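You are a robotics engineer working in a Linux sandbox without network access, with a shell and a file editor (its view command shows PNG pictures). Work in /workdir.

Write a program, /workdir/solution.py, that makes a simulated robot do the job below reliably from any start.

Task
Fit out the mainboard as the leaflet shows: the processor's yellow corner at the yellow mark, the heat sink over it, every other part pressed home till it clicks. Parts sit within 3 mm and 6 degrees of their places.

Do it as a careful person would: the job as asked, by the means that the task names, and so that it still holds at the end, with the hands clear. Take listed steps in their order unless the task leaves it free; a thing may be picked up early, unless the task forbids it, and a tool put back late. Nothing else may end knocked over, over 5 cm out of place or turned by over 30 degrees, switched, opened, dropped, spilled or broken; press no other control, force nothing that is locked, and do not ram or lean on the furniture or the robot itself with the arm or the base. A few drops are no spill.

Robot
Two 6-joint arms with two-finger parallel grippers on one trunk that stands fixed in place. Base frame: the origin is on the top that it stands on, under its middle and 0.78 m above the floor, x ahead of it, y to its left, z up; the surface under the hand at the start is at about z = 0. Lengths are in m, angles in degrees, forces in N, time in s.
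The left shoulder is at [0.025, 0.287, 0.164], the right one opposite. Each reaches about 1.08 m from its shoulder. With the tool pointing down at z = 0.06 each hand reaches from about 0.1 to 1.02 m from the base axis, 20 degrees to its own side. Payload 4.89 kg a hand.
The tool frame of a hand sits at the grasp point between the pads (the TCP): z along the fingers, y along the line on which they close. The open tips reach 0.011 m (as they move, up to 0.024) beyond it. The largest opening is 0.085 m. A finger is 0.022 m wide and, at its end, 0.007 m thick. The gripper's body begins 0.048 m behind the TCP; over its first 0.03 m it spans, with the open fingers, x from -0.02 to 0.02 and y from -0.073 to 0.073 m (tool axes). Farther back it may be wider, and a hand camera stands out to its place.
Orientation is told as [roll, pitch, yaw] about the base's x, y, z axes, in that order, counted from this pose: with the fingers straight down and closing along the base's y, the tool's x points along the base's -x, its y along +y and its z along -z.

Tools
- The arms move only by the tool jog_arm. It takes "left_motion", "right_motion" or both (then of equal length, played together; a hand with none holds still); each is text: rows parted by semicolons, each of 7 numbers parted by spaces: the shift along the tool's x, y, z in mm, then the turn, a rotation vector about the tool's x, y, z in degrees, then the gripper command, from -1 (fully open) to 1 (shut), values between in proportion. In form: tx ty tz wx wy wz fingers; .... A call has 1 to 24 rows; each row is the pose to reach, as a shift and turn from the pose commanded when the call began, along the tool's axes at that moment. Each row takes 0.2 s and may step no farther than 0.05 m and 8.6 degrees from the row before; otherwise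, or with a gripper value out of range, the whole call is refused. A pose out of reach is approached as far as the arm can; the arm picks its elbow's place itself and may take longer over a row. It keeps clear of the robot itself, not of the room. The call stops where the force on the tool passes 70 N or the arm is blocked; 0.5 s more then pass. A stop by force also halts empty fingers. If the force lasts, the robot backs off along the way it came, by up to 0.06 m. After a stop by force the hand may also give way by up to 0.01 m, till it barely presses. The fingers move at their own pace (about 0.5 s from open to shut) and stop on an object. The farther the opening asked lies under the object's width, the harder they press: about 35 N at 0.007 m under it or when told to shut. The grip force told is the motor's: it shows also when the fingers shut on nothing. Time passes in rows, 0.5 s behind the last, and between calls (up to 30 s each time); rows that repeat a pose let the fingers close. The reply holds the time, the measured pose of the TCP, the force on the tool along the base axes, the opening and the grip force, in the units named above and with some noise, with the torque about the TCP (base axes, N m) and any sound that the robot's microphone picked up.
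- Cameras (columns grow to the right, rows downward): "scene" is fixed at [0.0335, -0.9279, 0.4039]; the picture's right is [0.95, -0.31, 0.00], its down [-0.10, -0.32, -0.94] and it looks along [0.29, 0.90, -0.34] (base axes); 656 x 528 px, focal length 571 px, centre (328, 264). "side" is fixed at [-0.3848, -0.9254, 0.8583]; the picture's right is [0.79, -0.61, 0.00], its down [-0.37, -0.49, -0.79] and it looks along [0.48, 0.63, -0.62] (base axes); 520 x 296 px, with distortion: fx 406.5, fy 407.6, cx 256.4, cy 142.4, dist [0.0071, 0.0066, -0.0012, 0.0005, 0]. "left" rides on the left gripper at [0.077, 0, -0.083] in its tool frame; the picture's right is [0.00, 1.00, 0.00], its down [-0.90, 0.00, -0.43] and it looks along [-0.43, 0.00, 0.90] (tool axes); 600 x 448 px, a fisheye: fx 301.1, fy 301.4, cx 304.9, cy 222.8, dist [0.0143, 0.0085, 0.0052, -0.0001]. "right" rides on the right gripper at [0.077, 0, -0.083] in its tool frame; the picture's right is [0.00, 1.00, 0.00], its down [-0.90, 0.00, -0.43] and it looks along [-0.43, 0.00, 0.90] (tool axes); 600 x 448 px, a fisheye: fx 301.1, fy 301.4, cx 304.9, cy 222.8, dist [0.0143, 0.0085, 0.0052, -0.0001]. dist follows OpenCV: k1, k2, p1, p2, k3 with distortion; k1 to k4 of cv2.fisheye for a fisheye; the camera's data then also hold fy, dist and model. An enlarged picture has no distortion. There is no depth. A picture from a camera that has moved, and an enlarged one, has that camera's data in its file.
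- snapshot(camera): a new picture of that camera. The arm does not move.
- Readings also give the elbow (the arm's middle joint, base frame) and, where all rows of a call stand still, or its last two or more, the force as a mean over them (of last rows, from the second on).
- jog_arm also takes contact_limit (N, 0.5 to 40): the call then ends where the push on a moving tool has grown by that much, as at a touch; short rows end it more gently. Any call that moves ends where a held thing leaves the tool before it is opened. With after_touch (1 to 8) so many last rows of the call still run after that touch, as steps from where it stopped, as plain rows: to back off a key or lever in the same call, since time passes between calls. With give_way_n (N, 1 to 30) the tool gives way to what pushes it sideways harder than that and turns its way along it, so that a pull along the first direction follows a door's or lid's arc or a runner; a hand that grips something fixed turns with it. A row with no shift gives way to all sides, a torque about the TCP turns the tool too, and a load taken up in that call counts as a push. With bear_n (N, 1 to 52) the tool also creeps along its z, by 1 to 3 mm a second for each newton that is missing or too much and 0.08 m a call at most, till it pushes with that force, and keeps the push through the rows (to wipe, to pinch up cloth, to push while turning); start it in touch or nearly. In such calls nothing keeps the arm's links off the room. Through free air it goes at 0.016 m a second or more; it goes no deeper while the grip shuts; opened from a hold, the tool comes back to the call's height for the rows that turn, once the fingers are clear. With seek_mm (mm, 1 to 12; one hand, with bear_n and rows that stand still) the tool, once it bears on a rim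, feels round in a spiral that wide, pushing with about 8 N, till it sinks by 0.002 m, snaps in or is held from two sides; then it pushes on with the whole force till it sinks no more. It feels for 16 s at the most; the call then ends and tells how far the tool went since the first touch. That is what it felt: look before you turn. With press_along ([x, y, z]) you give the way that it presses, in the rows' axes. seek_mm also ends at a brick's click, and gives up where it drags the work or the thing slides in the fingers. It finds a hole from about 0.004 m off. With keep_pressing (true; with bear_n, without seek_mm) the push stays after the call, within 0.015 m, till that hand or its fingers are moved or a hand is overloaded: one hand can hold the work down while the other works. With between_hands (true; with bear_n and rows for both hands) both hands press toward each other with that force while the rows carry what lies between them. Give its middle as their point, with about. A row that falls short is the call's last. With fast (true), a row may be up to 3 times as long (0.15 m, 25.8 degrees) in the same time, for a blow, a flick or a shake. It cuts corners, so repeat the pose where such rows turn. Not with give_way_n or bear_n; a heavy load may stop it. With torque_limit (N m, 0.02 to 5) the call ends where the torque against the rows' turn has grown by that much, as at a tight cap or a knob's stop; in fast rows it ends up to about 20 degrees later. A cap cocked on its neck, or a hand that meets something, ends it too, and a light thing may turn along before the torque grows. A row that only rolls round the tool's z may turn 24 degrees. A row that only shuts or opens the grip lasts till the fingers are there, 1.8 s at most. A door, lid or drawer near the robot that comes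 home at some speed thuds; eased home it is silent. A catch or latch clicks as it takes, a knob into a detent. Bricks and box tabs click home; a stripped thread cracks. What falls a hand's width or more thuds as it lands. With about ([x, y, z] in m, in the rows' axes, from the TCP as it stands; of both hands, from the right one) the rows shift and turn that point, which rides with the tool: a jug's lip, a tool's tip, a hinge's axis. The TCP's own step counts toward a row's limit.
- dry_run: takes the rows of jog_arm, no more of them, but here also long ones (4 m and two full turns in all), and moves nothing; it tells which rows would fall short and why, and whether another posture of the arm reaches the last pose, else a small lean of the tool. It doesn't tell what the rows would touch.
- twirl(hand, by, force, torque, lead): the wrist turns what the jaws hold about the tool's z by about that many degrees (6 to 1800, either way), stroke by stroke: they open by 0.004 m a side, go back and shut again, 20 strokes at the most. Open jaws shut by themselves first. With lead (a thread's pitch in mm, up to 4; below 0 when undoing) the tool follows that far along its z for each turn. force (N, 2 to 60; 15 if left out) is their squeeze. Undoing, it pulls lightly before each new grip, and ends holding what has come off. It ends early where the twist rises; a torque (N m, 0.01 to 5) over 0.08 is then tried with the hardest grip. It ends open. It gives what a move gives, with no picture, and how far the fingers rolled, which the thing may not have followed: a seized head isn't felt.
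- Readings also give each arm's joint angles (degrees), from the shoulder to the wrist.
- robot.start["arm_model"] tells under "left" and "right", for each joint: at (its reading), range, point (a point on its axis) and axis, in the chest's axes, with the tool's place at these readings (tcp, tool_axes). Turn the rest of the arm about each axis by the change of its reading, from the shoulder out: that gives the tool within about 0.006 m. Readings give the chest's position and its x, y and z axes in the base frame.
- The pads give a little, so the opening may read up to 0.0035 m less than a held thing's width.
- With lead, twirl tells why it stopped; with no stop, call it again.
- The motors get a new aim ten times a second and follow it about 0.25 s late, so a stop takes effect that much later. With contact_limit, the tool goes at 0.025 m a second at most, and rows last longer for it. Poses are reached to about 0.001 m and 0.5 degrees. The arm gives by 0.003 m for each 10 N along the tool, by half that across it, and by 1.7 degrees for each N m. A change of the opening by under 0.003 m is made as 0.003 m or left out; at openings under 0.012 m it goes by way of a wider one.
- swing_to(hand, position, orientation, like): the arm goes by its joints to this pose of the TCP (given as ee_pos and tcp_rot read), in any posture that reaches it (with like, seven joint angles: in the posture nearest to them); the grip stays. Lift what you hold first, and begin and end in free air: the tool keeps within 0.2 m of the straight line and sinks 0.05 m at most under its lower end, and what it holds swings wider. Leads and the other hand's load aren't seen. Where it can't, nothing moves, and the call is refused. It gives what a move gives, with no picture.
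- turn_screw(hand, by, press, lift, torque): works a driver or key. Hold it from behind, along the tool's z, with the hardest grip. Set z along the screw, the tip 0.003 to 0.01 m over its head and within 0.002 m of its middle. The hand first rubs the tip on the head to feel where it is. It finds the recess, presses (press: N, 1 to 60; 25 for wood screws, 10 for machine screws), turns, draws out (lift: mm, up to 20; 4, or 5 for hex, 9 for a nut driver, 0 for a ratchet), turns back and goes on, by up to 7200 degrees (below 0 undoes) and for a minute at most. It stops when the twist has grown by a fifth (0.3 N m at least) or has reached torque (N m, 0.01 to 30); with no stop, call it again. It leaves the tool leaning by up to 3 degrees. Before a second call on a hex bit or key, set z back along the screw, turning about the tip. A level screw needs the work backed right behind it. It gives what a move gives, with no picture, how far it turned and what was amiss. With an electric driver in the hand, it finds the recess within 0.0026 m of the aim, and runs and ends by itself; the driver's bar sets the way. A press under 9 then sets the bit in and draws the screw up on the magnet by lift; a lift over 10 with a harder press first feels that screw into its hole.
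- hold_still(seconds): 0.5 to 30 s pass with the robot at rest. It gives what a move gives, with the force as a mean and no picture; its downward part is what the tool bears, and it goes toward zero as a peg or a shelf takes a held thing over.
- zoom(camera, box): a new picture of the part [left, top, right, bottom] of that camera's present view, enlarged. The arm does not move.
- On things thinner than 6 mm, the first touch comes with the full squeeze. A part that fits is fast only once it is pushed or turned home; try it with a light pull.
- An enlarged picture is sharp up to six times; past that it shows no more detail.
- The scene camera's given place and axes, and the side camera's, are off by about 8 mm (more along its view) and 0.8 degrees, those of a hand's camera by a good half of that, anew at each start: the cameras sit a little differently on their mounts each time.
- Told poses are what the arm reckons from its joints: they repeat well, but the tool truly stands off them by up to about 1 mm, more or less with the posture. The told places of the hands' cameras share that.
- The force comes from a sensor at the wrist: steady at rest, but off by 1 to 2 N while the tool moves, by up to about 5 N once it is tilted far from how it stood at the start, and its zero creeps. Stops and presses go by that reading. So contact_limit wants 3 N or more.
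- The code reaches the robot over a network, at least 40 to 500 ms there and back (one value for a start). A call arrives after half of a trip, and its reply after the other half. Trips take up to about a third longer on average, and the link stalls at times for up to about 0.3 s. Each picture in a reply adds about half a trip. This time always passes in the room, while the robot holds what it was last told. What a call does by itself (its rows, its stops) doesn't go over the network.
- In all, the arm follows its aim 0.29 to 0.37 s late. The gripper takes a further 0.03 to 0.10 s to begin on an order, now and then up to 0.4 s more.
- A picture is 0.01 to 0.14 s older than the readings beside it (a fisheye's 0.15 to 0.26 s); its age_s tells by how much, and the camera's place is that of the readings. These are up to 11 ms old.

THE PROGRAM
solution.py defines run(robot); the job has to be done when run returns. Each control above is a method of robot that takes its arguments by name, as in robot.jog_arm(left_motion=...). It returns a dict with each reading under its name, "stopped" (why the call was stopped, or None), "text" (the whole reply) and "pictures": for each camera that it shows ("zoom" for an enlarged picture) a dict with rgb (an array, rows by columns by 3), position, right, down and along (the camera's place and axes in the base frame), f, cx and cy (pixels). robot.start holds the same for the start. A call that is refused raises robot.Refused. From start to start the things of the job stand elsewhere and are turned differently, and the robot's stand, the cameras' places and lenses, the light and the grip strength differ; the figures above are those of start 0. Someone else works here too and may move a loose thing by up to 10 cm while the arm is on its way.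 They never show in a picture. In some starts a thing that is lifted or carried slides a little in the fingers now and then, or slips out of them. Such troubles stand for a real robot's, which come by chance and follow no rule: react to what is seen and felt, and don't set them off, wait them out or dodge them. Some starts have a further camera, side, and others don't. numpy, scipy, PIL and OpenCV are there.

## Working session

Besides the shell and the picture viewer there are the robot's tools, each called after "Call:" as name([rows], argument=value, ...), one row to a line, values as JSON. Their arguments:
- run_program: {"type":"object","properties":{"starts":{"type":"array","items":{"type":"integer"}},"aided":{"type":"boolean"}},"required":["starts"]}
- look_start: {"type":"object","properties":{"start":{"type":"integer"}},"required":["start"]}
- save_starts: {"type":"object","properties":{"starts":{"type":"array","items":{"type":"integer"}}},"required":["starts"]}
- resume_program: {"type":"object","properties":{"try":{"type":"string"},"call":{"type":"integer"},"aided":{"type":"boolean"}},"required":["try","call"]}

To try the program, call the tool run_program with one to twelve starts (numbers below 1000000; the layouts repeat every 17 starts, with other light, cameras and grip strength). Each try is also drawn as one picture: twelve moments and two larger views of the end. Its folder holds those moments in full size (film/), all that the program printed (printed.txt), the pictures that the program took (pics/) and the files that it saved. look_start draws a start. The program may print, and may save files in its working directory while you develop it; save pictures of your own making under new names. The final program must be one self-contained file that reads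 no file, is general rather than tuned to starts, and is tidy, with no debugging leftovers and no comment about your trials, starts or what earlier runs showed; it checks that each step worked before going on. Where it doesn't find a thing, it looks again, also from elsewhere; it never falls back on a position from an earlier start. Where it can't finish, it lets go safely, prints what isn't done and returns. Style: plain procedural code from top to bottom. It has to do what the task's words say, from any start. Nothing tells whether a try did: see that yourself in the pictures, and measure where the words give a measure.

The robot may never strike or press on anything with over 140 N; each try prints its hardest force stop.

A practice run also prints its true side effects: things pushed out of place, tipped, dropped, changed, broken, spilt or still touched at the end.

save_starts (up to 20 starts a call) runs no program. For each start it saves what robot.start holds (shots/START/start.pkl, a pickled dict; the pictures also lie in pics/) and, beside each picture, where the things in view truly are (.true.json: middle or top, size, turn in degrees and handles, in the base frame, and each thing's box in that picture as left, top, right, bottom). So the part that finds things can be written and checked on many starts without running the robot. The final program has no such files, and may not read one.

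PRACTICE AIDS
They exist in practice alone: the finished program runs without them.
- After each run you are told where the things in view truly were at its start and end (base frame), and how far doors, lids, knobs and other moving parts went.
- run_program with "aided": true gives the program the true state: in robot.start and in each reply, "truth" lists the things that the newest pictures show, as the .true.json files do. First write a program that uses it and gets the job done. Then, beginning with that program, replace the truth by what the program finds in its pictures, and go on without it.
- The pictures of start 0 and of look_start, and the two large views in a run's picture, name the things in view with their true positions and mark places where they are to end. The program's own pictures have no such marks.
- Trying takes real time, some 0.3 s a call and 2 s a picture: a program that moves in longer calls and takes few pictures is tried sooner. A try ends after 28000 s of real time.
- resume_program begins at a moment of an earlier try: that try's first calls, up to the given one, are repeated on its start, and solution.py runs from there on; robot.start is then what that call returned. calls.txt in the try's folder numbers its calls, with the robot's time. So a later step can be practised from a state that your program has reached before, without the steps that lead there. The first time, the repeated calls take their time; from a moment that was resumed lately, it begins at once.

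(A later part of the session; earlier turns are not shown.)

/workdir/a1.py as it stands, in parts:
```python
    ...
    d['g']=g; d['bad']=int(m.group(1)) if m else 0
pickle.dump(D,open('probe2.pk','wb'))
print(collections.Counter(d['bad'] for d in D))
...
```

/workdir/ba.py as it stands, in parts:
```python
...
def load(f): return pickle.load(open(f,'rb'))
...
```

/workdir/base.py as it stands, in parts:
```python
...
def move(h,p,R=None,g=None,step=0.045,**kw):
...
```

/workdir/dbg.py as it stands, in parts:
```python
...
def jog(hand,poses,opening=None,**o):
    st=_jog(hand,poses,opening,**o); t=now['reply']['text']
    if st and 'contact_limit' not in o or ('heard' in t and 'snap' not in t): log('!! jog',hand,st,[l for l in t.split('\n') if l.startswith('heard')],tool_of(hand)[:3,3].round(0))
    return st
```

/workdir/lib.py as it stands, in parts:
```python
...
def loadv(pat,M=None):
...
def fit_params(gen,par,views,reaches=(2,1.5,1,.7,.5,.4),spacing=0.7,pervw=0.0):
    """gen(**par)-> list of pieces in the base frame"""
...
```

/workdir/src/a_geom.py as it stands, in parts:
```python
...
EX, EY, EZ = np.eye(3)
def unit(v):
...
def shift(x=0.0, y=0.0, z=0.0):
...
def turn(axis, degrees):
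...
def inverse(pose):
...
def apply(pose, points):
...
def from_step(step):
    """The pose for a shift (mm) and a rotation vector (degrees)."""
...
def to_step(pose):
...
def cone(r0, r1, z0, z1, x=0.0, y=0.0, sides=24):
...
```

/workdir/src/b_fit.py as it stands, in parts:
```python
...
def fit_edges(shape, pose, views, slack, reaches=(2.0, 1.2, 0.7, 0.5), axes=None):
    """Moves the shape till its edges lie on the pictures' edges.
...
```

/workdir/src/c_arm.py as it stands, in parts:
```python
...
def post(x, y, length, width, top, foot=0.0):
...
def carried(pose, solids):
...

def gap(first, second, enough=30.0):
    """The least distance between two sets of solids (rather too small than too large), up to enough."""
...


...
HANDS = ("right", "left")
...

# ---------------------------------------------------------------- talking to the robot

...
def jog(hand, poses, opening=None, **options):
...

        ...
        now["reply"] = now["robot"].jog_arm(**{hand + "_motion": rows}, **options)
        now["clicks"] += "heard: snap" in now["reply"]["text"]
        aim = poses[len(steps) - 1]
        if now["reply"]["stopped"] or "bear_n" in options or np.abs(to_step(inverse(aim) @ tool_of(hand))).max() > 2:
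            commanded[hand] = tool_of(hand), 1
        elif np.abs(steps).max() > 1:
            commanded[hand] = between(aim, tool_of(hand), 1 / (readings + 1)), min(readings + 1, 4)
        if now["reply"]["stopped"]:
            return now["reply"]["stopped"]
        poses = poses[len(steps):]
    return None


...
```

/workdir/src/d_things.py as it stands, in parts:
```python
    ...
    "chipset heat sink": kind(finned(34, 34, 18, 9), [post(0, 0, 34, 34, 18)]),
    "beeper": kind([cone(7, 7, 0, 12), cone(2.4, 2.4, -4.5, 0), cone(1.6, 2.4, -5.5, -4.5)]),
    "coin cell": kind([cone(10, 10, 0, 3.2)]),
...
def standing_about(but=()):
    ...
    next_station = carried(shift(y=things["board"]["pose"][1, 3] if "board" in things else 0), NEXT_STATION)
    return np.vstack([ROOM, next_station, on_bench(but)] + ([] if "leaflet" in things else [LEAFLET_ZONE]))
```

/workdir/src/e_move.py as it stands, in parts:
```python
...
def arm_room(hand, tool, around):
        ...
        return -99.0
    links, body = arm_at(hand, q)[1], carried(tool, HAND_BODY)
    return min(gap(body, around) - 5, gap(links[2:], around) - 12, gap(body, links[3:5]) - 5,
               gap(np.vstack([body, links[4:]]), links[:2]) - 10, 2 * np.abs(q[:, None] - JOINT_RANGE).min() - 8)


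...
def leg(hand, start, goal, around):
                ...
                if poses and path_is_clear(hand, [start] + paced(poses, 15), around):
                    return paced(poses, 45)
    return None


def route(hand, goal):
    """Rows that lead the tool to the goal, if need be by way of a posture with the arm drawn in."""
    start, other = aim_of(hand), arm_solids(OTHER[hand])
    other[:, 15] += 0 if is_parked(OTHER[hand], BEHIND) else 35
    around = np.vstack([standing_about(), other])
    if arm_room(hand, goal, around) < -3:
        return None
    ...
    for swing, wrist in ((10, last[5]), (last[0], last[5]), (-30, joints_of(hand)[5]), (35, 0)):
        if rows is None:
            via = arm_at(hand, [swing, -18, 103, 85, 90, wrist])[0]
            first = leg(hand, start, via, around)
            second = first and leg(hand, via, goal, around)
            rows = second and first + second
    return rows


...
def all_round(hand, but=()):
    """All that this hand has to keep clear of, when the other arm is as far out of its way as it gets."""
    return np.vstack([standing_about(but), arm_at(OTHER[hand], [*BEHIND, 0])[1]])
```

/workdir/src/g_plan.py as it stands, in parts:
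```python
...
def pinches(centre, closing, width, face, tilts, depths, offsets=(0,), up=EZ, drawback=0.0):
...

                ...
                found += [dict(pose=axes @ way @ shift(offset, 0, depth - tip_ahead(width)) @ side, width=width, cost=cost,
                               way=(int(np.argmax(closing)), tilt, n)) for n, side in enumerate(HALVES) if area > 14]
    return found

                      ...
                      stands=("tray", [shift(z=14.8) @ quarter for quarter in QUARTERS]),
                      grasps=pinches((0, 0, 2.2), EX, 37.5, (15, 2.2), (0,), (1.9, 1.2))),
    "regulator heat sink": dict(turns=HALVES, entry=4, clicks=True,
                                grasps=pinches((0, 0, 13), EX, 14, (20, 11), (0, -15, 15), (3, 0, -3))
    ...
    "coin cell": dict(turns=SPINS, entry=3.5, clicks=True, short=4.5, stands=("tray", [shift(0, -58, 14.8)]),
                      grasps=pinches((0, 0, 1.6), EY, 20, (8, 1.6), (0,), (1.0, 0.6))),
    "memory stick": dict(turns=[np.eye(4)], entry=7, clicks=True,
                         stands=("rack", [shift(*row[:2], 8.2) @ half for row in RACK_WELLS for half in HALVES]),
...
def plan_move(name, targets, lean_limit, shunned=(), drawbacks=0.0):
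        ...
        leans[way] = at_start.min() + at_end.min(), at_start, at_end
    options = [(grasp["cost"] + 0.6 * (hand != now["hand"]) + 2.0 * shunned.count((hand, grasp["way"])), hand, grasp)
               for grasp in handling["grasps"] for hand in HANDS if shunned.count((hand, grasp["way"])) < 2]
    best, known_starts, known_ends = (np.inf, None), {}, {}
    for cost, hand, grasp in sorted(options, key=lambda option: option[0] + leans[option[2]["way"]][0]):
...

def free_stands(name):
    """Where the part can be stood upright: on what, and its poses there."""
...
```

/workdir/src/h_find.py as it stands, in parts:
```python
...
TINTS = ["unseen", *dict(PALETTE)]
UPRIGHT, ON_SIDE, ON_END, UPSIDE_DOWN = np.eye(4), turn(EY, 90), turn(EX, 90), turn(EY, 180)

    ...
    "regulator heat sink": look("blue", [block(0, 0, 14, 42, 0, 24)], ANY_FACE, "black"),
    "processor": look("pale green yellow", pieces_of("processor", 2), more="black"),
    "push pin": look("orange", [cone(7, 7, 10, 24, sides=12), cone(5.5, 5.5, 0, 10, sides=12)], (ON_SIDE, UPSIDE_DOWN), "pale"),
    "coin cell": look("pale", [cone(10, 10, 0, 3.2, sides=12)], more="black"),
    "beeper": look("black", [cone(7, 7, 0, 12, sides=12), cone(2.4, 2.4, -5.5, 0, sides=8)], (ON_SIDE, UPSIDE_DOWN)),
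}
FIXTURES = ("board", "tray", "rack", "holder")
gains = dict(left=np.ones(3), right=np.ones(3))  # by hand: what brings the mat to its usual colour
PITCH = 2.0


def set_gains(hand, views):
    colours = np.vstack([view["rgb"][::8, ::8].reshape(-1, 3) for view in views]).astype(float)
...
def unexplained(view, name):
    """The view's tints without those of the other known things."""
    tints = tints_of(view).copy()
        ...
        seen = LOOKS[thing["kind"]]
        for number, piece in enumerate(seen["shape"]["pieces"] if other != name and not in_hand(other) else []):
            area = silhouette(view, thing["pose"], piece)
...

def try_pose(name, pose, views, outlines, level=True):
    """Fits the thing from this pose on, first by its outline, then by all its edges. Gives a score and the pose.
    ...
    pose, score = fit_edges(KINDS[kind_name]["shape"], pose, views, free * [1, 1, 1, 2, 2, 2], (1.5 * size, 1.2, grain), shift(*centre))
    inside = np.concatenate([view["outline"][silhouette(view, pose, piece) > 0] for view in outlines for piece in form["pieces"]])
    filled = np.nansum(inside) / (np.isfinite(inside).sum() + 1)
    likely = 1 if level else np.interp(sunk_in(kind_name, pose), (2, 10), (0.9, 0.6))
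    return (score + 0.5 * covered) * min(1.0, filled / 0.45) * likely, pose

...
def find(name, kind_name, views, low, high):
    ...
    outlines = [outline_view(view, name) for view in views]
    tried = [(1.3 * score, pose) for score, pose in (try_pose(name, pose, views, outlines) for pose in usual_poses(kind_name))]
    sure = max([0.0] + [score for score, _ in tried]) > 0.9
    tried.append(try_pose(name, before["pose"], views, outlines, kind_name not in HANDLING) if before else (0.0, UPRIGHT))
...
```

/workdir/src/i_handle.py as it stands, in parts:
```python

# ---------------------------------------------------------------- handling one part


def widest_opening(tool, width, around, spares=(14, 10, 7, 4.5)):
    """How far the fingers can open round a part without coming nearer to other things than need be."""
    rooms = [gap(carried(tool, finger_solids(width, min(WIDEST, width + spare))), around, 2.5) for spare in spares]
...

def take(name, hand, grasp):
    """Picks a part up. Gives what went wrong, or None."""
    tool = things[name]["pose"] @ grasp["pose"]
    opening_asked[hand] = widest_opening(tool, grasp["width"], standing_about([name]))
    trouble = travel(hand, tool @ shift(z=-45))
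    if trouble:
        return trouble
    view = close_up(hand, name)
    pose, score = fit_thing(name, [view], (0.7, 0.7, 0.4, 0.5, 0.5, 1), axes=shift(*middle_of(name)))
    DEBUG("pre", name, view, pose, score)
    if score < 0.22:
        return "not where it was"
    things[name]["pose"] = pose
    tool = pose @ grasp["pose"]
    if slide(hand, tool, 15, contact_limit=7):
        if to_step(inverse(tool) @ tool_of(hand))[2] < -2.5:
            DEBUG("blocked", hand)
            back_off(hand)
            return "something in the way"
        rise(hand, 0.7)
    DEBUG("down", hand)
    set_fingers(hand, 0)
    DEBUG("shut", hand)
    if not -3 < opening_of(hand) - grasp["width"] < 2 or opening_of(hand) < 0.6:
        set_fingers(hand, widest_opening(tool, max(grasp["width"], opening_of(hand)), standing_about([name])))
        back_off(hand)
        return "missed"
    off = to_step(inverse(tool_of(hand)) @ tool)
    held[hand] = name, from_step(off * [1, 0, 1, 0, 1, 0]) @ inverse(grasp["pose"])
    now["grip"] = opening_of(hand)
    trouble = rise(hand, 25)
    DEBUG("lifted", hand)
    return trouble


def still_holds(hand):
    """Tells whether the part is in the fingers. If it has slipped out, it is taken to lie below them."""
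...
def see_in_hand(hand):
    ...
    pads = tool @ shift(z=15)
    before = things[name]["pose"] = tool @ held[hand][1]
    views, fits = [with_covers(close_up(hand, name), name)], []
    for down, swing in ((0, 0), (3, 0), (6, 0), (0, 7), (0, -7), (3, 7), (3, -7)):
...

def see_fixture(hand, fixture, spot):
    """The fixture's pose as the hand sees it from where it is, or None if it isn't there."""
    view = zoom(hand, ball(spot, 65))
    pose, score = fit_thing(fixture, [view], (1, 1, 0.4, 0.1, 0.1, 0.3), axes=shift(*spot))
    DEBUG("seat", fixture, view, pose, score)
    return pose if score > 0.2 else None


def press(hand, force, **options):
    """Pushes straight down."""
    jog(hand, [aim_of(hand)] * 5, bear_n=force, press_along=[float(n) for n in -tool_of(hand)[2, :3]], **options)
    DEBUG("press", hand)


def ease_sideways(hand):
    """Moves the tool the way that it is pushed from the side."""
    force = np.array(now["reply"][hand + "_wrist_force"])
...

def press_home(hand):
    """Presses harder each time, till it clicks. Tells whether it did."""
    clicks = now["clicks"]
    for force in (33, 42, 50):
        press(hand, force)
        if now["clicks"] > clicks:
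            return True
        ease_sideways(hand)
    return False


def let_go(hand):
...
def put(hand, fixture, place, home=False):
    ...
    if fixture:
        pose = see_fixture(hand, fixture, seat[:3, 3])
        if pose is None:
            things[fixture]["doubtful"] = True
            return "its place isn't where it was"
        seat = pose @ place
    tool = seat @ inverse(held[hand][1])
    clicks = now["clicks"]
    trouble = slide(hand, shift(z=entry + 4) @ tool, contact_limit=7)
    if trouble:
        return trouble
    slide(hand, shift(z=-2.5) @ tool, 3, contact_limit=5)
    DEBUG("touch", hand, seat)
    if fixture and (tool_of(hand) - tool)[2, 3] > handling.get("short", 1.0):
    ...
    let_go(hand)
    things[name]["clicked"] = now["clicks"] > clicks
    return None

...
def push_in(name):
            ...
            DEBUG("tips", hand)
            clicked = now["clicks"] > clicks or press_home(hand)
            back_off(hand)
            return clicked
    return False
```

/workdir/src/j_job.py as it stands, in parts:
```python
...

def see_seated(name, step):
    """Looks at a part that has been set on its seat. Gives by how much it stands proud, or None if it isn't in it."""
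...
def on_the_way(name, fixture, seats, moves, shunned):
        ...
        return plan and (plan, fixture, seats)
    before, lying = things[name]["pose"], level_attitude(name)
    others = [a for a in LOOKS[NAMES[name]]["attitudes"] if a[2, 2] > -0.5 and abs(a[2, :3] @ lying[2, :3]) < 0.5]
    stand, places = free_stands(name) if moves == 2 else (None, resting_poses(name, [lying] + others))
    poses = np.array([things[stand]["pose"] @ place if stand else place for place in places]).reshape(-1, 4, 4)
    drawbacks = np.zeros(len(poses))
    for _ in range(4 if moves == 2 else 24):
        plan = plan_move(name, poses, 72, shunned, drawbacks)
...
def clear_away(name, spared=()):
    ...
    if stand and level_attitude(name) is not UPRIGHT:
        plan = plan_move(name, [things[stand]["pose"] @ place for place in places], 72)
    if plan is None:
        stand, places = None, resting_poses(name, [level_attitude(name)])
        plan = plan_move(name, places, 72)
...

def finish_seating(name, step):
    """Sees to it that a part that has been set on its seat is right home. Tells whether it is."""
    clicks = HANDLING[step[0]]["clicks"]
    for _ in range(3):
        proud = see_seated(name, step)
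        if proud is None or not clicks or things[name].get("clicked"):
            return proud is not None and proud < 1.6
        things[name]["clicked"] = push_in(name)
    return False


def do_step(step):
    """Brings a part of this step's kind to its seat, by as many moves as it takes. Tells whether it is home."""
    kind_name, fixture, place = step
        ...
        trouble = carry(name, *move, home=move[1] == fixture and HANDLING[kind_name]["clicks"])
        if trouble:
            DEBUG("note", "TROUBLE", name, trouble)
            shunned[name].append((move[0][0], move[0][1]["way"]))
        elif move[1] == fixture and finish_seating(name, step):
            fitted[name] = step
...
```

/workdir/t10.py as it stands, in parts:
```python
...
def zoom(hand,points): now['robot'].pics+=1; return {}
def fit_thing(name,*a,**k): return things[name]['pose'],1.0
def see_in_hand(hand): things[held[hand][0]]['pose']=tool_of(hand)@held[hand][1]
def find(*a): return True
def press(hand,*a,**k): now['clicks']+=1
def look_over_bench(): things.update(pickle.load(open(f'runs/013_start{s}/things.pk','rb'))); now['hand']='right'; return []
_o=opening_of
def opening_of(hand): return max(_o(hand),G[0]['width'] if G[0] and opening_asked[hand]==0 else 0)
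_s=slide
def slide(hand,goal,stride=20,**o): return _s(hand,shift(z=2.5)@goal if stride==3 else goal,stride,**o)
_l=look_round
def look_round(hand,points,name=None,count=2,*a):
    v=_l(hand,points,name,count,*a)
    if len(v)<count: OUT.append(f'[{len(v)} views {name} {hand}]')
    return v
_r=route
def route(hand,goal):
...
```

View /workdir/v/t.png

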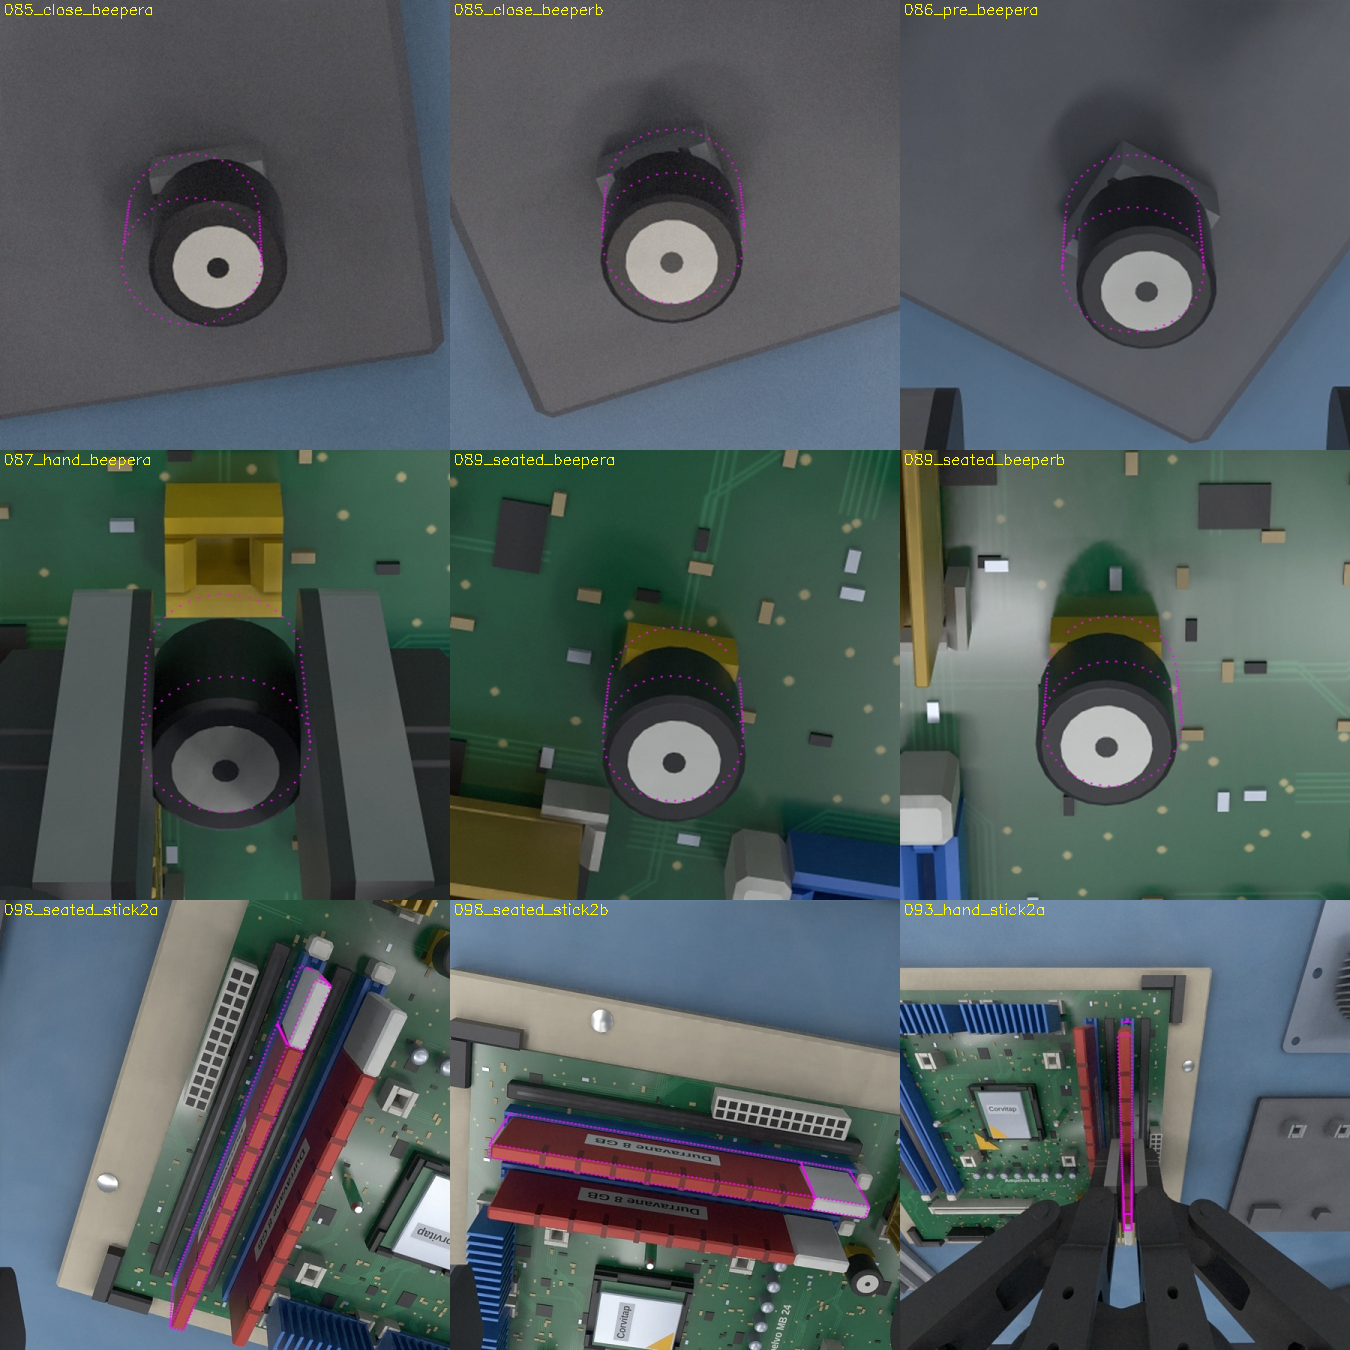

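```bash
cd /workdir; cat > a2.py <<'E'
from lib import *
import collections
# beeper top disc
vs=loadv('runs/014_start0/085_seated_beeper?.pkl'); T=vs[0]['fitted']
for v in vs: v['covers']=[]
def gen(x,y,z,r,h,R): return [cone(R,R,z-12,z-.8,x,y),cone(R,R-.8,z-.8,z,x,y),cone(r,r,z,z+.05,x,y),cone(h,h,z+.05,z+.1,x,y)]
fit_params(gen,dict(x=T[0,3],y=T[1,3],z=T[2,3]+12,r=4.5,h=1,R=7),vs,(1,.7,.5,.4))
R=collections.defaultdict(list)
for f in sorted(glob.glob('runs/014_start*/*_pre_*.pkl')):
    v=loadv(f)[0]; things.clear(); things.update(v['things']); gains.update(v['gains']); held.update(v['held']); n=v['name']
    with_covers(v,n); o=outline_view(v,n); form=LOOKS[NAMES[n]]['shape']
    inside=np.concatenate([o['outline'][silhouette(o,v['fitted'],p)>0] for p in form['pieces']])
    R[NAMES[n]].append(round(float(np.nansum(inside)/(np.isfinite(inside).sum()+1)),2))
for k in R: print(k,R[k])
E
python3 a2.py
```

```text
{'x': 304.35, 'y': -46.36, 'z': 31.41, 'r': 4.55, 'h': 1.1, 'R': 7.03} score 0.88
processor [0.99, 1.0, 0.99, 0.99]
regulator heat sink [0.44, 0.96, 0.96, 0.95, 0.96, 0.97, 0.97, 0.97, 0.97, 0.98, 0.98, 0.98, 0.98, 0.97, 0.97, 0.96, 0.93, 0.96, 0.96]
chipset heat sink [0.96, 0.91, 0.96, 0.95, 0.96]
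beeper [0.93, 0.91, 0.74, 0.93, 0.74, 0.92, 0.74, 0.91, 0.74]
coin cell [0.91, 0.92, 0.91, 0.92]
memory stick [0.93, 0.93, 0.92, 0.93, 0.93, 1.0, 0.99, 1.0, 0.92, 0.98, 0.98, 0.98]
round heat sink [0.98]
push pin [0.88, 0.89, 0.93, 0.88, 0.9, 0.92]
```

```bash
cd /workdir; mkdir -p bak/c4 && cp src/*.py dbg.py bak/c4/; cat > ed.py <<'E'
import sys
def sub(f,*pairs):
    p='/workdir/'+(f if '.' in f else 'src/'+f+'.py'); s=open(p).read()
    for a,b in zip(pairs[::2],pairs[1::2]):
        assert s.count(a)==1,(f,s.count(a),a[:70]); s=s.replace(a,b)
    open(p,'w').write(s)
def redef(f,name,new):
    import re
    p='/workdir/'+(f if '.' in f else 'src/'+f+'.py'); s=open(p).read()
    m=re.search(r'^def '+name+r'\(.*?(?=^\S|\Z)(?<=\n)',s[0:],re.S|re.M)
    i=s.index('def '+name+'(',m.start()); j=re.search(r'\n(?=[^\s])|\Z',s[i+4:]).end()+i+4
    tail=s[j:]
    s=s[:i]+new.strip('\n')+('\n\n\n' if tail and new.strip() else '\n' if new.strip() else '')+tail
    open(p,'w').write(s)
E
cat > e1.py <<'E'
from ed import *
sub('c_arm',
'''        now["clicks"] += "heard: snap" in now["reply"]["text"]
        aim = poses[len(steps) - 1]
        if now["reply"]["stopped"] or "bear_n" in options or np.abs(to_step(inverse(aim) @ tool_of(hand))).max() > 2:
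            commanded[hand] = tool_of(hand), 1
        elif np.abs(steps).max() > 1:
            commanded[hand] = between(aim, tool_of(hand), 1 / (readings + 1)), min(readings + 1, 4)
        if now["reply"]["stopped"]:
            return now["reply"]["stopped"]
''','''        now["clicks"] += any(text.startswith("heard") and "snap" in text for text in now["reply"]["text"].splitlines())
        aim = poses[len(steps) - 1]
        miss = to_step(inverse(aim) @ tool_of(hand))
        if now["reply"]["stopped"] or "bear_n" in options or np.abs(miss).max() > 2:
            commanded[hand] = tool_of(hand), 1
        elif np.abs(steps).max() > 1:
            commanded[hand] = between(aim, tool_of(hand), 1 / (readings + 1)), min(readings + 1, 4)
        if now["reply"]["stopped"] or np.linalg.norm(miss[:3]) > 6 or np.linalg.norm(miss[3:]) > 3:
            return now["reply"]["stopped"] or "fell short"
''',
'''def gap(first''','''def grown(solids, by):
    return solids + by * np.eye(16)[15]


def gap(first''',
'''# ---------------------------------------------------------------- talking''','''OWN_ROOM = 25.0  # how far the robot keeps from itself

# ---------------------------------------------------------------- talking''')
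sub('d_things',
'''    return np.vstack([ROOM, next_station, on_bench(but)] + ([] if "leaflet" in things else [LEAFLET_ZONE]))''',
'''    return np.vstack([ROOM, next_station, grown(FOOT, OWN_ROOM), on_bench(but)] + [LEAFLET_ZONE] * ("leaflet" not in things))''',
'''kind([cone(7, 7, 0, 12), cone(2.4, 2.4, -4.5, 0), cone(1.6, 2.4, -5.5, -4.5)]),''',
'''kind([cone(7, 7, 0, 11.2), cone(7, 6.2, 11.2, 12), cone(4.55, 4.55, 12, 12.05), cone(2.4, 2.4, -4.5, 0),
                    cone(1.6, 2.4, -5.5, -4.5)], [post(0, 0, 14, 14, 12), post(0, 0, 4.8, 4.8, 0, -5.5)]),''')
sub('e_move',
'''    links, body = arm_at(hand, q)[1], carried(tool, HAND_BODY)
    return min(gap(body, around) - 5, gap(links[2:], around) - 12, gap(body, links[3:5]) - 5,
               gap(np.vstack([body, links[4:]]), links[:2]) - 10, 2 * np.abs(q[:, None] - JOINT_RANGE).min() - 8)''',
'''    links, body = arm_at(hand, q)[1], carried(tool, HAND_BODY)
    outer = np.vstack([body, carried(tool, finger_solids(WIDEST, WIDEST)), links[4:]])
    return min(gap(body, around) - 5, gap(links[2:], around) - 12, gap(body, links[3:5]) - 5,
               gap(outer, grown(links[:2], OWN_ROOM)) - 2, 2 * np.abs(q[:, None] - JOINT_RANGE).min() - 8)''',
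'''                    return paced(poses, 45)''','''                    return paced(poses, 30 if held[hand] else 45)''',
'''    start, other = aim_of(hand), arm_solids(OTHER[hand])
    other[:, 15] += 0 if is_parked(OTHER[hand], BEHIND) else 35
    around = np.vstack([standing_about(), other])
''','''    start, around = aim_of(hand), np.vstack([standing_about(), grown(arm_solids(OTHER[hand]), OWN_ROOM)])
''',
'''    if rows is None:
        return "no way there"
    stopped = jog(hand, rows)
    miss = to_step(inverse(tool_of(hand)) @ goal)
    return stopped or ("fell short" if np.linalg.norm(miss[:3]) > 5 or np.linalg.norm(miss[3:]) > 3 else None)
''','''    return jog(hand, rows) if rows else "no way there"
''',
'''arm_at(OTHER[hand], [*BEHIND, 0])[1]])''','''grown(arm_at(OTHER[hand], [*BEHIND, 0])[1], OWN_ROOM)])''')
redef('f_look','fit_thing','''
def fit_thing(name, views, slack, axes, starts=(), reaches=(2.0, 1.2, 0.7, 0.5)):
    """Fits a thing to these views, from its known pose on and from these others. Gives the best pose and its score."""
    shape, views = KINDS[things[name]["kind"]]["shape"], [with_covers(view, name) for view in views]
    fits = [fit_edges(shape, start, views, slack, reaches, axes) for start in (things[name]["pose"], *starts)]
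    return fits[np.argmax([score * (0.88 if number else 1) for number, (_, score) in enumerate(fits)])]


def round_about(pose, by=2.5):
    return [shift(*apply(quarter, by * EX)) @ pose for quarter in QUARTERS]
''')
sub('g_plan',
'''grasps=pinches((0, 0, 2.2), EX, 37.5, (15, 2.2), (0,), (1.9, 1.2))),''',
'''grasps=pinches((0, 0, 2.2), EX, 37.5, (15, 2.2), (0,), (1.9, 1.2))
                      + pinches((0, 0, 2.2), EX, 37.5, (15, 2.2), ALL_ROUND, (-4, -2, 0, 1.2, 3), STEPS, drawback=1)),''',
'''grasps=pinches((0, 0, 1.6), EY, 20, (8, 1.6), (0,), (1.0, 0.6))),''',
'''grasps=pinches((0, 0, 1.6), EY, 20, (8, 1.6), (0,), (1.0, 0.6))
                      + pinches((0, 0, 1.6), EY, 20, (3, 1.6), ALL_ROUND, (1, 2, 3, 4), STEPS, drawback=1)),''',
'''for n, side in enumerate(HALVES) if area > 14]''','''for n, side in enumerate(HALVES)
                          if area > min(14, 2 * face[0] * face[1])]''')
sub('h_find',
'''    "processor": look("pale green yellow", pieces_of("processor", 2), more="black"),''',
'''    "processor": look("pale green yellow", pieces_of("processor", 2), (UPRIGHT, LEANING), "black"),''',
'''[cone(10, 10, 0, 3.2, sides=12)], more="black"),''','''[cone(10, 10, 0, 3.2, sides=12)], (UPRIGHT, LEANING), "black"),''',
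'''(ON_SIDE, UPSIDE_DOWN)),
}''','''(ON_SIDE, UPSIDE_DOWN), "pale"),
}''',
'''UPRIGHT, ON_SIDE, ON_END, UPSIDE_DOWN = np.eye(4), turn(EY, 90), turn(EX, 90), turn(EY, 180)''',
'''UPRIGHT, ON_SIDE, ON_END, UPSIDE_DOWN, LEANING = np.eye(4), turn(EY, 90), turn(EX, 90), turn(EY, 180), turn(EY, 25)''',
'''        for number, piece in enumerate(seen["shape"]["pieces"] if other != name and not in_hand(other) else []):''',
'''        skipped = other == name or in_hand(other) or other == "board" and name in handled
        for number, piece in enumerate([] if skipped else seen["shape"]["pieces"]):''',
'''    """The view's tints without those of the other known things."""''',
'''    """The view's tints without those of the other known things. A part that has been handled may lie on the board."""''',
'''PITCH = 2.0
''','''handled = set()  # the names of the parts that have been in a hand
PITCH = 2.0
''',
'''    inside = np.concatenate([view["outline"][silhouette(view, pose, piece) > 0] for view in outlines for piece in form["pieces"]])
    filled = np.nansum(inside) / (np.isfinite(inside).sum() + 1)
''','',
'''min(1.0, filled / 0.45)''','''min(1.0, filled(kind_name, pose, outlines) / 0.45)''',
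'''def try_pose(''','''def filled(kind_name, pose, outlines):
    """The share of a thing's silhouette that shows its tints."""
    inside = np.concatenate([view["outline"][silhouette(view, pose, piece) > 0]
                             for view in outlines for piece in LOOKS[kind_name]["shape"]["pieces"]])
    return np.nansum(inside) / (np.isfinite(inside).sum() + 1)


def try_pose(''',
'''    tried = [(1.3 * score, pose) for score, pose in (try_pose(name, pose, views, outlines) for pose in usual_poses(kind_name))]
''','''    tried = [(1.3 * score, pose) for score, pose in (try_pose(name, start, views, outlines) for pose in usual_poses(kind_name)
                                                     for start in [pose] + round_about(pose) * bool(before))]
''')
redef('i_handle','take','''
def take(name, hand, grasp):
    """Picks a part up. Gives what went wrong, or None."""
    tool = things[name]["pose"] @ grasp["pose"]
    opening_asked[hand] = widest_opening(tool, grasp["width"], standing_about([name]))
    trouble = travel(hand, tool @ shift(z=-45))
    if trouble:
        return trouble
    view = close_up(hand, name)
    pose, score = fit_thing(name, [view], (0.7, 0.7, 0.4, 0.5, 0.5, 1), shift(*middle_of(name)), round_about(things[name]["pose"]))
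    DEBUG("pre", name, view, pose, score)
    if score < 0.22 or filled(NAMES[name], pose, [outline_view(view, name)]) < 0.55 - 0.5 * max(0.0, score - 0.4):
        return "not where it was"
    things[name]["pose"] = pose
    tool = pose @ grasp["pose"]
    if slide(hand, tool, 15, contact_limit=7):
        if to_step(inverse(tool) @ tool_of(hand))[2] < -2.5:
            DEBUG("blocked", hand)
            back_off(hand)
            return "something in the way"
        rise(hand, 0.7)
    DEBUG("down", hand)
    set_fingers(hand, 0)
    DEBUG("shut", hand)
    if not -3 < opening_of(hand) - grasp["width"] < 2 or opening_of(hand) < 0.6:
        set_fingers(hand, widest_opening(tool, max(grasp["width"], opening_of(hand)), standing_about([name])))
        back_off(hand)
        return "missed"
    off = to_step(inverse(tool_of(hand)) @ tool)
    held[hand] = name, from_step(off * [1, 0, 1, 0, 1, 0]) @ inverse(grasp["pose"])
    now["grip"] = opening_of(hand)
    handled.add(name)
    trouble = rise(hand, 25)
    DEBUG("lifted", hand)
    return trouble
''')
redef('i_handle','see_in_hand','''
def see_in_hand(hand):
    """Brings what is known of the held part's place in the fingers up to date."""
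    name, tool = held[hand][0], tool_of(hand)
    pads = tool @ shift(z=15)
    before = things[name]["pose"] = tool @ held[hand][1]
    view = close_up(hand, name)
    starts = [shift(z=-down) @ pads @ shift(aside) @ turn(EY, swing) @ inverse(pads) @ before
              for down, aside in ((0, 0), (3, 0), (6, 0), (0, 2.5), (0, -2.5)) for swing in (0, 7, -7, 16, -16)[:3 if aside else 5]]
    pose, score = fit_thing(name, [view], (0.5, 0.15, 0.7, 0.5, 2, 0.5), pads, starts[1:])
    DEBUG("hand", name, view, pose, score)
    things[name]["pose"] = pose
    held[hand] = name, inverse(tool) @ pose
''')
redef('i_handle','see_fixture','''
def see_fixture(hand, fixture, spot):
    """Brings the fixture's pose up to date, as the hand sees it from where it is. Tells whether it is there."""
    view = zoom(hand, ball(spot, 65))
    pose, score = fit_thing(fixture, [view], (1, 1, 0.4, 0.1, 0.1, 0.3), shift(*spot), round_about(things[fixture]["pose"]))
    DEBUG("seat", fixture, view, pose, score)
    things[fixture].update(dict(pose=pose) if score > 0.25 else dict(doubtful=True))
    return score > 0.25
''')
redef('i_handle','press','''
def press(hand, force, **options):
    """Pushes straight down. The arm would spring outward under the load, so the tool is drawn in meanwhile."""
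    inward = unit((apply(MIRROR[hand], SHOULDER) - aim_of(hand)[:3, 3]) * [1, 1, 0]) * (0 if options else 0.05 * force)
    jog(hand, [shift(*share * inward) @ aim_of(hand) for share in (0.2, 0.6, 1, 1, 1)], bear_n=force,
        press_along=[float(n) for n in -tool_of(hand)[2, :3]], **options)
    DEBUG("press", hand)
''')
redef('i_handle','ease_sideways','')
redef('i_handle','press_home','''
def press_home(hand):
    """Presses harder each time, till it clicks. Tells whether it did."""
    clicks, start = now["clicks"], aim_of(hand)
    for force in (33, 42, 50):
        press(hand, force)
        if now["clicks"] > clicks:
            return True
        jog(hand, [shift(*(start - aim_of(hand))[:2, 3]) @ aim_of(hand)])
    return False
''')
sub('i_handle',
'''        pose = see_fixture(hand, fixture, seat[:3, 3])
        if pose is None:
            things[fixture]["doubtful"] = True
            return "its place isn't where it was"
        seat = pose @ place
    tool = seat @ inverse(held[hand][1])
    clicks = now["clicks"]
    trouble = slide(hand, shift(z=entry + 4) @ tool, contact_limit=7)
    if trouble:
        return trouble
    slide(hand, shift(z=-2.5) @ tool, 3, contact_limit=5)
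''','''        if not see_fixture(hand, fixture, seat[:3, 3]):
            return "its place isn't where it was"
        seat = things[fixture]["pose"] @ place
    tool, clicks = seat @ inverse(held[hand][1]), now["clicks"]
    lowest = shift(z=handling.get("short", 0.7)) @ tool
    if gap(carried(lowest, finger_solids(now["grip"], now["grip"])), standing_about()) < -1.5:
        return "has slid in the fingers"
    trouble = slide(hand, shift(z=entry + 4) @ tool, 6, contact_limit=7)
    if trouble:
        rise(hand, 10)
        return trouble
    slide(hand, shift(z=-2.5) @ tool, 3, contact_limit=5)
    if not still_holds(hand):
        return "slipped out"
''')
redef('i_handle','carry','''
def set_down(hand):
    """Puts the held part on a stand or on the bench, wherever that can be done as it is held."""
    name = held[hand][0]
    for fixture, places in (free_stands(name), (None, resting_poses(name, steady_attitudes(name)))):
        poses, drawbacks = placed_on(fixture, places), np.zeros(len(places))
        for _ in range(3):
            if not still_holds(hand):
                return
            grasp = dict(pose=inverse(held[hand][1]), width=now["grip"], way=None)
            number = cheapest_reach(hand, grasp, shift(z=0.7) @ poses, lean_costs(poses, grasp, 72, 1.5) + drawbacks,
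                                    all_round(hand), joints_of(hand)[5], {})[1]
            if number is not None:
                DEBUG("note", "setting down", fixture, poses[number][:3, 3])
                put(hand, fixture, places[number])
                drawbacks[number] = np.inf
    if still_holds(hand):
        slide(hand, shift(z=-tool_of(hand)[2, 3]) @ aim_of(hand), contact_limit=5)
        let_go(hand)


def carry(name, plan, fixture, places, home=False):
    """Moves a part as planned; if that fails, it is set down elsewhere. Gives what went wrong, or None."""
    hand, grasp, spin, number = plan
    things[name]["pose"] = things[name]["pose"] @ spin
    trouble = take(name, hand, grasp)
    for _ in range(2):
        if still_holds(hand):
            trouble = put(hand, fixture, places[number], home)
            if trouble: DEBUG("note", "put failed", trouble)
    if still_holds(hand):
        set_down(hand)
    return trouble
''')
sub('g_plan','''def free_stands(name):''','''def placed_on(fixture, places):
    """The poses of these places on a fixture, or on the bench."""
    return (things[fixture]["pose"] if fixture else np.eye(4)) @ np.array(places).reshape(-1, 4, 4)


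def free_stands(name):''')
sub('h_find','''def set_gains(''','''def steady_attitudes(name):
    """How a part can be laid on the bench."""
    return [attitude for attitude in LOOKS[things[name]["kind"]]["attitudes"] if attitude[2, 2] > -0.5 and attitude is not LEANING]


def set_gains(''')
redef('j_job','see_seated','''
def in_seat(name, step):
    off = seat_offset(name, step)
    return np.hypot(*off[:2]) < 3 and off[2] < HANDLING[step[0]]["entry"] + 1 and np.linalg.norm(off[3:]) < 12


def see_seated(name, step):
    """Looks at a part that has been set on its seat. Tells whether it is in it."""
    views = look_round(now["hand"], outline_of(name), name)
    seat = things[name]["pose"] @ inverse(from_step(seat_offset(name, step)))
    pose, score = fit_thing(name, views, (1, 1, 1.5, 2, 2, 2), shift(*middle_of(name)), [seat, shift(z=2.5) @ seat])
    DEBUG("seated", name, views, pose, score)
    things[name]["pose"] = pose
    DEBUG("note", "offset", seat_offset(name, step))
    return score > 0.3 and in_seat(name, step)
''')
redef('j_job','finish_seating','''
def finish_seating(name, step):
    """Sees to it that a part that has been set on its seat is right home. Tells whether it is."""
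    for pushes in range(3):
        if not (see_seated(name, step) or locate(name) and in_seat(name, step)):
            clicked.discard(name)
            return False
        off = seat_offset(name, step)
        if name in clicked or not HANDLING[step[0]]["clicks"] or pushes == 2:
            return name in clicked or np.hypot(*off[:2]) < 2 and off[2] + np.radians(np.hypot(*off[3:5])) * 10 < 1.3
        if push_in(name):
            clicked.add(name)
''')
sub('i_handle','''    things[name]["clicked"] = now["clicks"] > clicks
''','''    if home and now["clicks"] > clicks:
        clicked.add(name)
''','''# ---------------------------------------------------------------- handling one part

''','''# ---------------------------------------------------------------- handling one part

clicked = set()  # the names of the parts that have been heard to click home

''','''            clicked = now["clicks"] > clicks or press_home(hand)
            back_off(hand)
            return clicked
''','''            if now["clicks"] == clicks:
                press_home(hand)
            back_off(hand)
            return now["clicks"] > clicks
''')
sub('j_job',
'''    others = [a for a in LOOKS[NAMES[name]]["attitudes"] if a[2, 2] > -0.5 and abs(a[2, :3] @ lying[2, :3]) < 0.5]
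    stand, places = free_stands(name) if moves == 2 else (None, resting_poses(name, [lying] + others))
    poses = np.array([things[stand]["pose"] @ place if stand else place for place in places]).reshape(-1, 4, 4)
    drawbacks = np.zeros(len(poses))
''','''    stand, places = free_stands(name) if moves == 2 else (None, resting_poses(name, steady_attitudes(name)))
    poses, drawbacks = placed_on(stand, places), np.zeros(len(places))
''',
'''    before, lying = things[name]["pose"], level_attitude(name)
''','''    before = things[name]["pose"]
''',
'''        plan = plan_move(name, [things[stand]["pose"] @ place for place in places], 72)''','''        plan = plan_move(name, placed_on(stand, places), 72)''',
'''resting_poses(name, [level_attitude(name)])''','''resting_poses(name, steady_attitudes(name))''',
'''        if trouble:
            DEBUG("note", "TROUBLE", name, trouble)
            shunned[name].append((move[0][0], move[0][1]["way"]))
''','''        if trouble:
            DEBUG("note", "TROUBLE", name, trouble)
            shunned[name].append((move[0][0], move[0][1]["way"] if trouble not in ("fell short", "no way there") else None))
''')
sub('g_plan','''    options = [(grasp["cost"] + 0.6 * (hand != now["hand"]) + 2.0 * shunned.count((hand, grasp["way"])), hand, grasp)
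               for grasp in handling["grasps"] for hand in HANDS if shunned.count((hand, grasp["way"])) < 2]
''','''    options = [(grasp["cost"] + 0.8 * (hand != now["hand"]) + 2.0 * failures, hand, grasp)
               for grasp in handling["grasps"] for hand in HANDS
               if (failures := shunned.count((hand, grasp["way"])) + shunned.count((hand, None))) < 2]
''')
sub('dbg.py','''if st and 'contact_limit' not in o or''','''if st and ('contact_limit' not in o and 'bear_n' not in o or 'changed by' not in st and 'bear_n' not in o) or''',
"""tool_of(hand)[:3,3].round(0))
    return st""","""tool_of(hand)[:3,3].round(0),[l[:200] for l in t.split('\\n') if 'short' in l])
    return st""")
E
python3 e1.py && sed -i 's/def see_in_hand(hand): /def see_in_hand(hand): /; s/^def find(\*a): return True/def find(*a): return True\ndef filled(*a): return 1\ndef outline_view(*a): return 0/' t10.py && cat par.sh && time ./par.sh t10.py 0 1 2 3 4 5 6 7 8 9 10 11 2>&1 | cut -c1-420
```

```text
#!/bin/bash
# par.sh script starts...
f=$1; shift; printf '%s\n' "$@" | OMP_NUM_THREADS=1 OPENBLAS_NUM_THREADS=1 xargs -P2 -n1 python3 $f
All parts are fitted.
1 calls 433 pics 159 clock 956 cpu 39 regulator1>None(r-60) regulator2>None(r-105) regulator2>None(r60) beeper>tray(r-45) pin1>tray(r60) pin2>None(r-90) pin2>tray(l60) pin3>None(r-90) pin3>tray(l-60) pin4>tray(r60) bluecard>None(l100) bluecard>hold(l60) yellowcard>None(r90) yellowcard>hold(r60)
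All parts are fitted.
0 calls 403 pics 149 clock 894 cpu 46 regulator1>None(l60) regulator2>None(r45) beeper>None(r-90) beeper>tray(r-45) pin1>tray(r60) pin2>None(r-90) pin2>tray(r-60) pin3>tray(r60) pin4>None(l-90) pin4>tray(l-60) yellowcard>hold(r60)
Not done: beeper, coin cell, memory stick, memory stick, memory stick, memory stick, round heat sink, push pin, push pin, push pin, push pin, fan, blue card, yellow card
3 calls 90 pics 33 clock 233 cpu 8 regulator1>None(l-60) !!('no move', 'beeper') !!('no move', 'beeper') !!('no move', 'beeper')
All parts are fitted.
2 calls 413 pics 157 clock 910 cpu 49 regulator1>None(l60) regulator2>None(r60) beeper>tray(l45) pin1>None(r-75) pin1>tray(r60) pin2>tray(l60) pin3>None(r-90) pin3>tray(r60) pin4>tray(r-60) !!('no move', 'blue card') yellowcard>hold(l70) bluecard>None(l90) bluecard>hold(l70)
Not done: blue card, yellow card
4 calls 333 pics 133 clock 723 cpu 35 regulator2>None(l60) beeper>tray(r-45) pin1>tray(r-60) pin2>tray(r60) pin3>None(r-90) pin3>tray(r-60) pin4>None(r-105) pin4>tray(r60) !!('no move', 'blue card') !!('no move', 'blue card') !!('no move', 'blue card')
Not done: chipset heat sink, beeper, coin cell, memory stick, memory stick, memory stick, memory stick, round heat sink, push pin, push pin, push pin, push pin, fan, blue card, yellow card
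5 calls 72 pics 27 clock 191 cpu 7 regulator1>None(r-45) !!('no move', 'chipset heat sink') !!('no move', 'chipset heat sink') !!('no move', 'chipset heat sink')
Not done: blue card, yellow card
7 calls 379 pics 147 clock 845 cpu 41 regulator1>None(l-45) beeper>None(r-90) beeper>tray(r45) pin1>tray(r60) pin2>tray(r60) pin3>None(l-90) pin3>tray(r-60) pin4>None(l-90) pin4>tray(l-60) !!('no move', 'blue card') yellowcard>hold(l30) !!('no move', 'blue card') yellowcard>None(l30) !!('no move', 'blue card')
All parts are fitted.
6 calls 439 pics 163 clock 988 cpu 47 regulator1>None(l60) regulator2>None(r45) beeper>tray(r45) pin1>tray(r-60) pin2>tray(r-60) pin3>None(l-90) pin3>tray(r-60) pin4>None(r-90) pin4>tray(r-60) !!('no move', 'blue card') yellowcard>None(l0) bluecard>None(l80) bluecard>hold(l30) yellowcard>None(l90) yellowcard>hold(l70)
All parts are fitted.
8 calls 414 pics 150 clock 969 cpu 36 regulator1>None(r60) regulator2>None(r-105) regulator2>None(r60) beeper>tray(l45) pin1>tray(r-60) pin2>tray(r-60) pin3>tray(r-60) pin4>tray(r60) bluecard>None(l100) bluecard>hold(l60) yellowcard>hold(l70)
All parts are fitted.
9 calls 421 pics 152 clock 948 cpu 46 regulator1>None(r-30) chipset>None(r-150) chipset>None(l-45) beeper>None(r-90) beeper>tray(r-45) pin2>tray(l60) pin3>None(r-90) pin3>tray(r60) pin4>tray(l-60) bluecard>hold(l70) yellowcard>None(r90) yellowcard>hold(l70)
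All parts are fitted.
10 calls 438 pics 159 clock 985 cpu 42 regulator1>None(l-90) regulator1>None(l-60) regulator2>None(r210) regulator2>None(l315) beeper>tray(r-45) pin1>None(r-90) pin1>tray(r-60) pin2>tray(r60) pin3>None(r-90) pin3>tray(l-45) pin4>tray(l-60) bluecard>None(l0) bluecard>hold(r60) yellowcard>hold(r60)
All parts are fitted.
11 calls 401 pics 150 clock 908 cpu 37 regulator1>None(r60) chipset>None(r-150) chipset>None(l-45) beeper>tray(r45) pin1>tray(r-60) pin2>tray(l60) pin3>tray(r60) pin4>tray(r60) bluecard>None(r-90) bluecard>hold(l-30) yellowcard>hold(l50)
real	3m46.044s
user	7m22.214s
sys	0m0.707s
```

```bash
cd /workdir; cat > a3.py <<'E'
from lib import *
D=[d for d in pickle.load(open('probe2.pk','rb')) if d['bad'] in (0,11)]
import collections
def segd(a,b,c,d):
    t=np.linspace(0,1,25)[:,None]; P=a+t*(b-a); v=d-c; s=np.clip((P-c)@v/(v@v+1e-9),0,1)[:,None]; return np.linalg.norm(P-c-s*v,axis=1).min()
ends=lambda r:(r[:3]-r[14]*r[9:12],r[:3]+r[14]*r[9:12])
out=[]
for d in D:
    t=d['text']; why='other' if 'other arm' in t else 'body' if "robot's body" in t else 'x' if d['bad'] else ''
    m=re.search(r'short by ([\d.]+) m',t); sh=float(m.group(1))*1000 if m else 0
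    g=d['g']; k=min(g,key=g.get)
    if d['bad']: out.append((k,why,round(g[k]),sh,joints_for('right',d['goal']).round(0),d['goal'][:3,3].round(0),re.sub(r'.*\(row 11: ','',t)[:40]))
print(collections.Counter((o[0][1],o[1]) for o in out))
for o in sorted(out,key=lambda o:-o[2])[:22]: print(*o)
E
python3 a3.py
```

```text
Counter({('own', 'body'): 48, ('o_up', 'other'): 25, ('o_foot', 'other'): 24, ('post', 'body'): 21, ('foot', 'body'): 11, ('o_foot', 'body'): 7})
('wrist', 'own') body 66 258.0 [  -5.   32.  153.  194.  148. -101.] [ 368. -517.   25.] the arm would meet the robot's body; sho
('body', 'own') body 61 177.0 [ -16.    0.  147.   98.   76. -168.] [ 210. -261.   30.] the arm would meet the robot's body; sho
('fing', 'post') body 60 39.0 [ 84.   1. 112.  98. 119. 120.] [ 88. -14. 205.] the arm would meet the robot's body; sho
('body', 'own') body 45 143.0 [-22.   2. 145.  90.  70.  13.] [ 232. -254.   54.] the arm would meet the robot's body; sho
('fing', 'own') body 43 89.0 [ -23.  -16.  151.  101.   68. -152.] [ 252. -259.   54.] the arm would meet the robot's body; sho
('wrist', 'post') body 42 239.0 [ 80.  44.  95. 145. 150.  83.] [252. 220.  58.] the arm would meet the robot's body; sho
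('fing', 'foot') body 40 118.0 [ 26. -10. 149.  97. 110. 159.] [ 135. -328.   54.] the arm would meet the robot's body; sho
('fing', 'foot') body 32 157.0 [-61.  11. 143.  96. 106. -10.] [ 170. -480.   23.] the arm would meet the robot's body; sho
('fing', 'o_foot') body 30 19.0 [ 84.  35. 101. 156. 109.  42.] [ 76. 271.  51.] the arm would meet the robot's body; sho
('fing', 'post') body 29 32.0 [ 83.  28. 106. 125. 125. 105.] [128. 126.  56.] the arm would meet the robot's body; sho
('fing', 'post') body 27 85.0 [ 81.  28. 110. 137. 114.  92.] [113. 135.  24.] the arm would meet the robot's body; sho
('body', 'own') body 26 214.0 [ -72.   -7.  153.   98.   72. -164.] [ 279. -421.   35.] the arm would meet the robot's body; sho
('fing', 'post') body 24 22.0 [ 85.  21. 102. 114. 112. 111.] [ 67. 130. 116.] the arm would meet the robot's body; sho
('wrist', 'post') body 23 32.0 [ 78.   5. 142. 111. 128. -40.] [ 119. -212.   46.] the arm would meet the robot's body; sho
('body', 'o_up') other 23 246.0 [ 55.  36. 101. 138.  59. -87.] [201. 242.  23.] the arm would meet the other arm; short 
('body', 'own') body 23 216.0 [ -89.   -6.  150.   91.   72. -167.] [ 268. -476.   52.] the arm would meet the robot's body; sho
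('fing', 'o_foot') body 23 21.0 [ 66.  41. 102. 175.  58. -40.] [112. 336.  57.] the arm would meet the robot's body; sho
('wrist', 'post') body 23 46.0 [ 77.  31. 114. 174. 105.  26.] [135. 222.  53.] the arm would meet the robot's body; sho
('fing', 'own') body 23 13.0 [ -99.  -43.  139.   77.   83. -160.] [ 203. -561.  175.] the arm would meet the robot's body; sho
('fing', 'o_up') other 22 225.0 [ 68.  68.  48. 152.  69. 154.] [224. 556.  41.] the arm would meet the other arm; short 
('fing', 'own') body 22 117.0 [ -15.  -29.  147.   85.   81. -167.] [ 197. -279.   99.] the arm would meet the robot's body; sho
('fing', 'o_foot') other 21 218.0 [ 67.  61.  59. 151.  72. 152.] [218. 505.  22.] the arm would meet the other arm; short 
```

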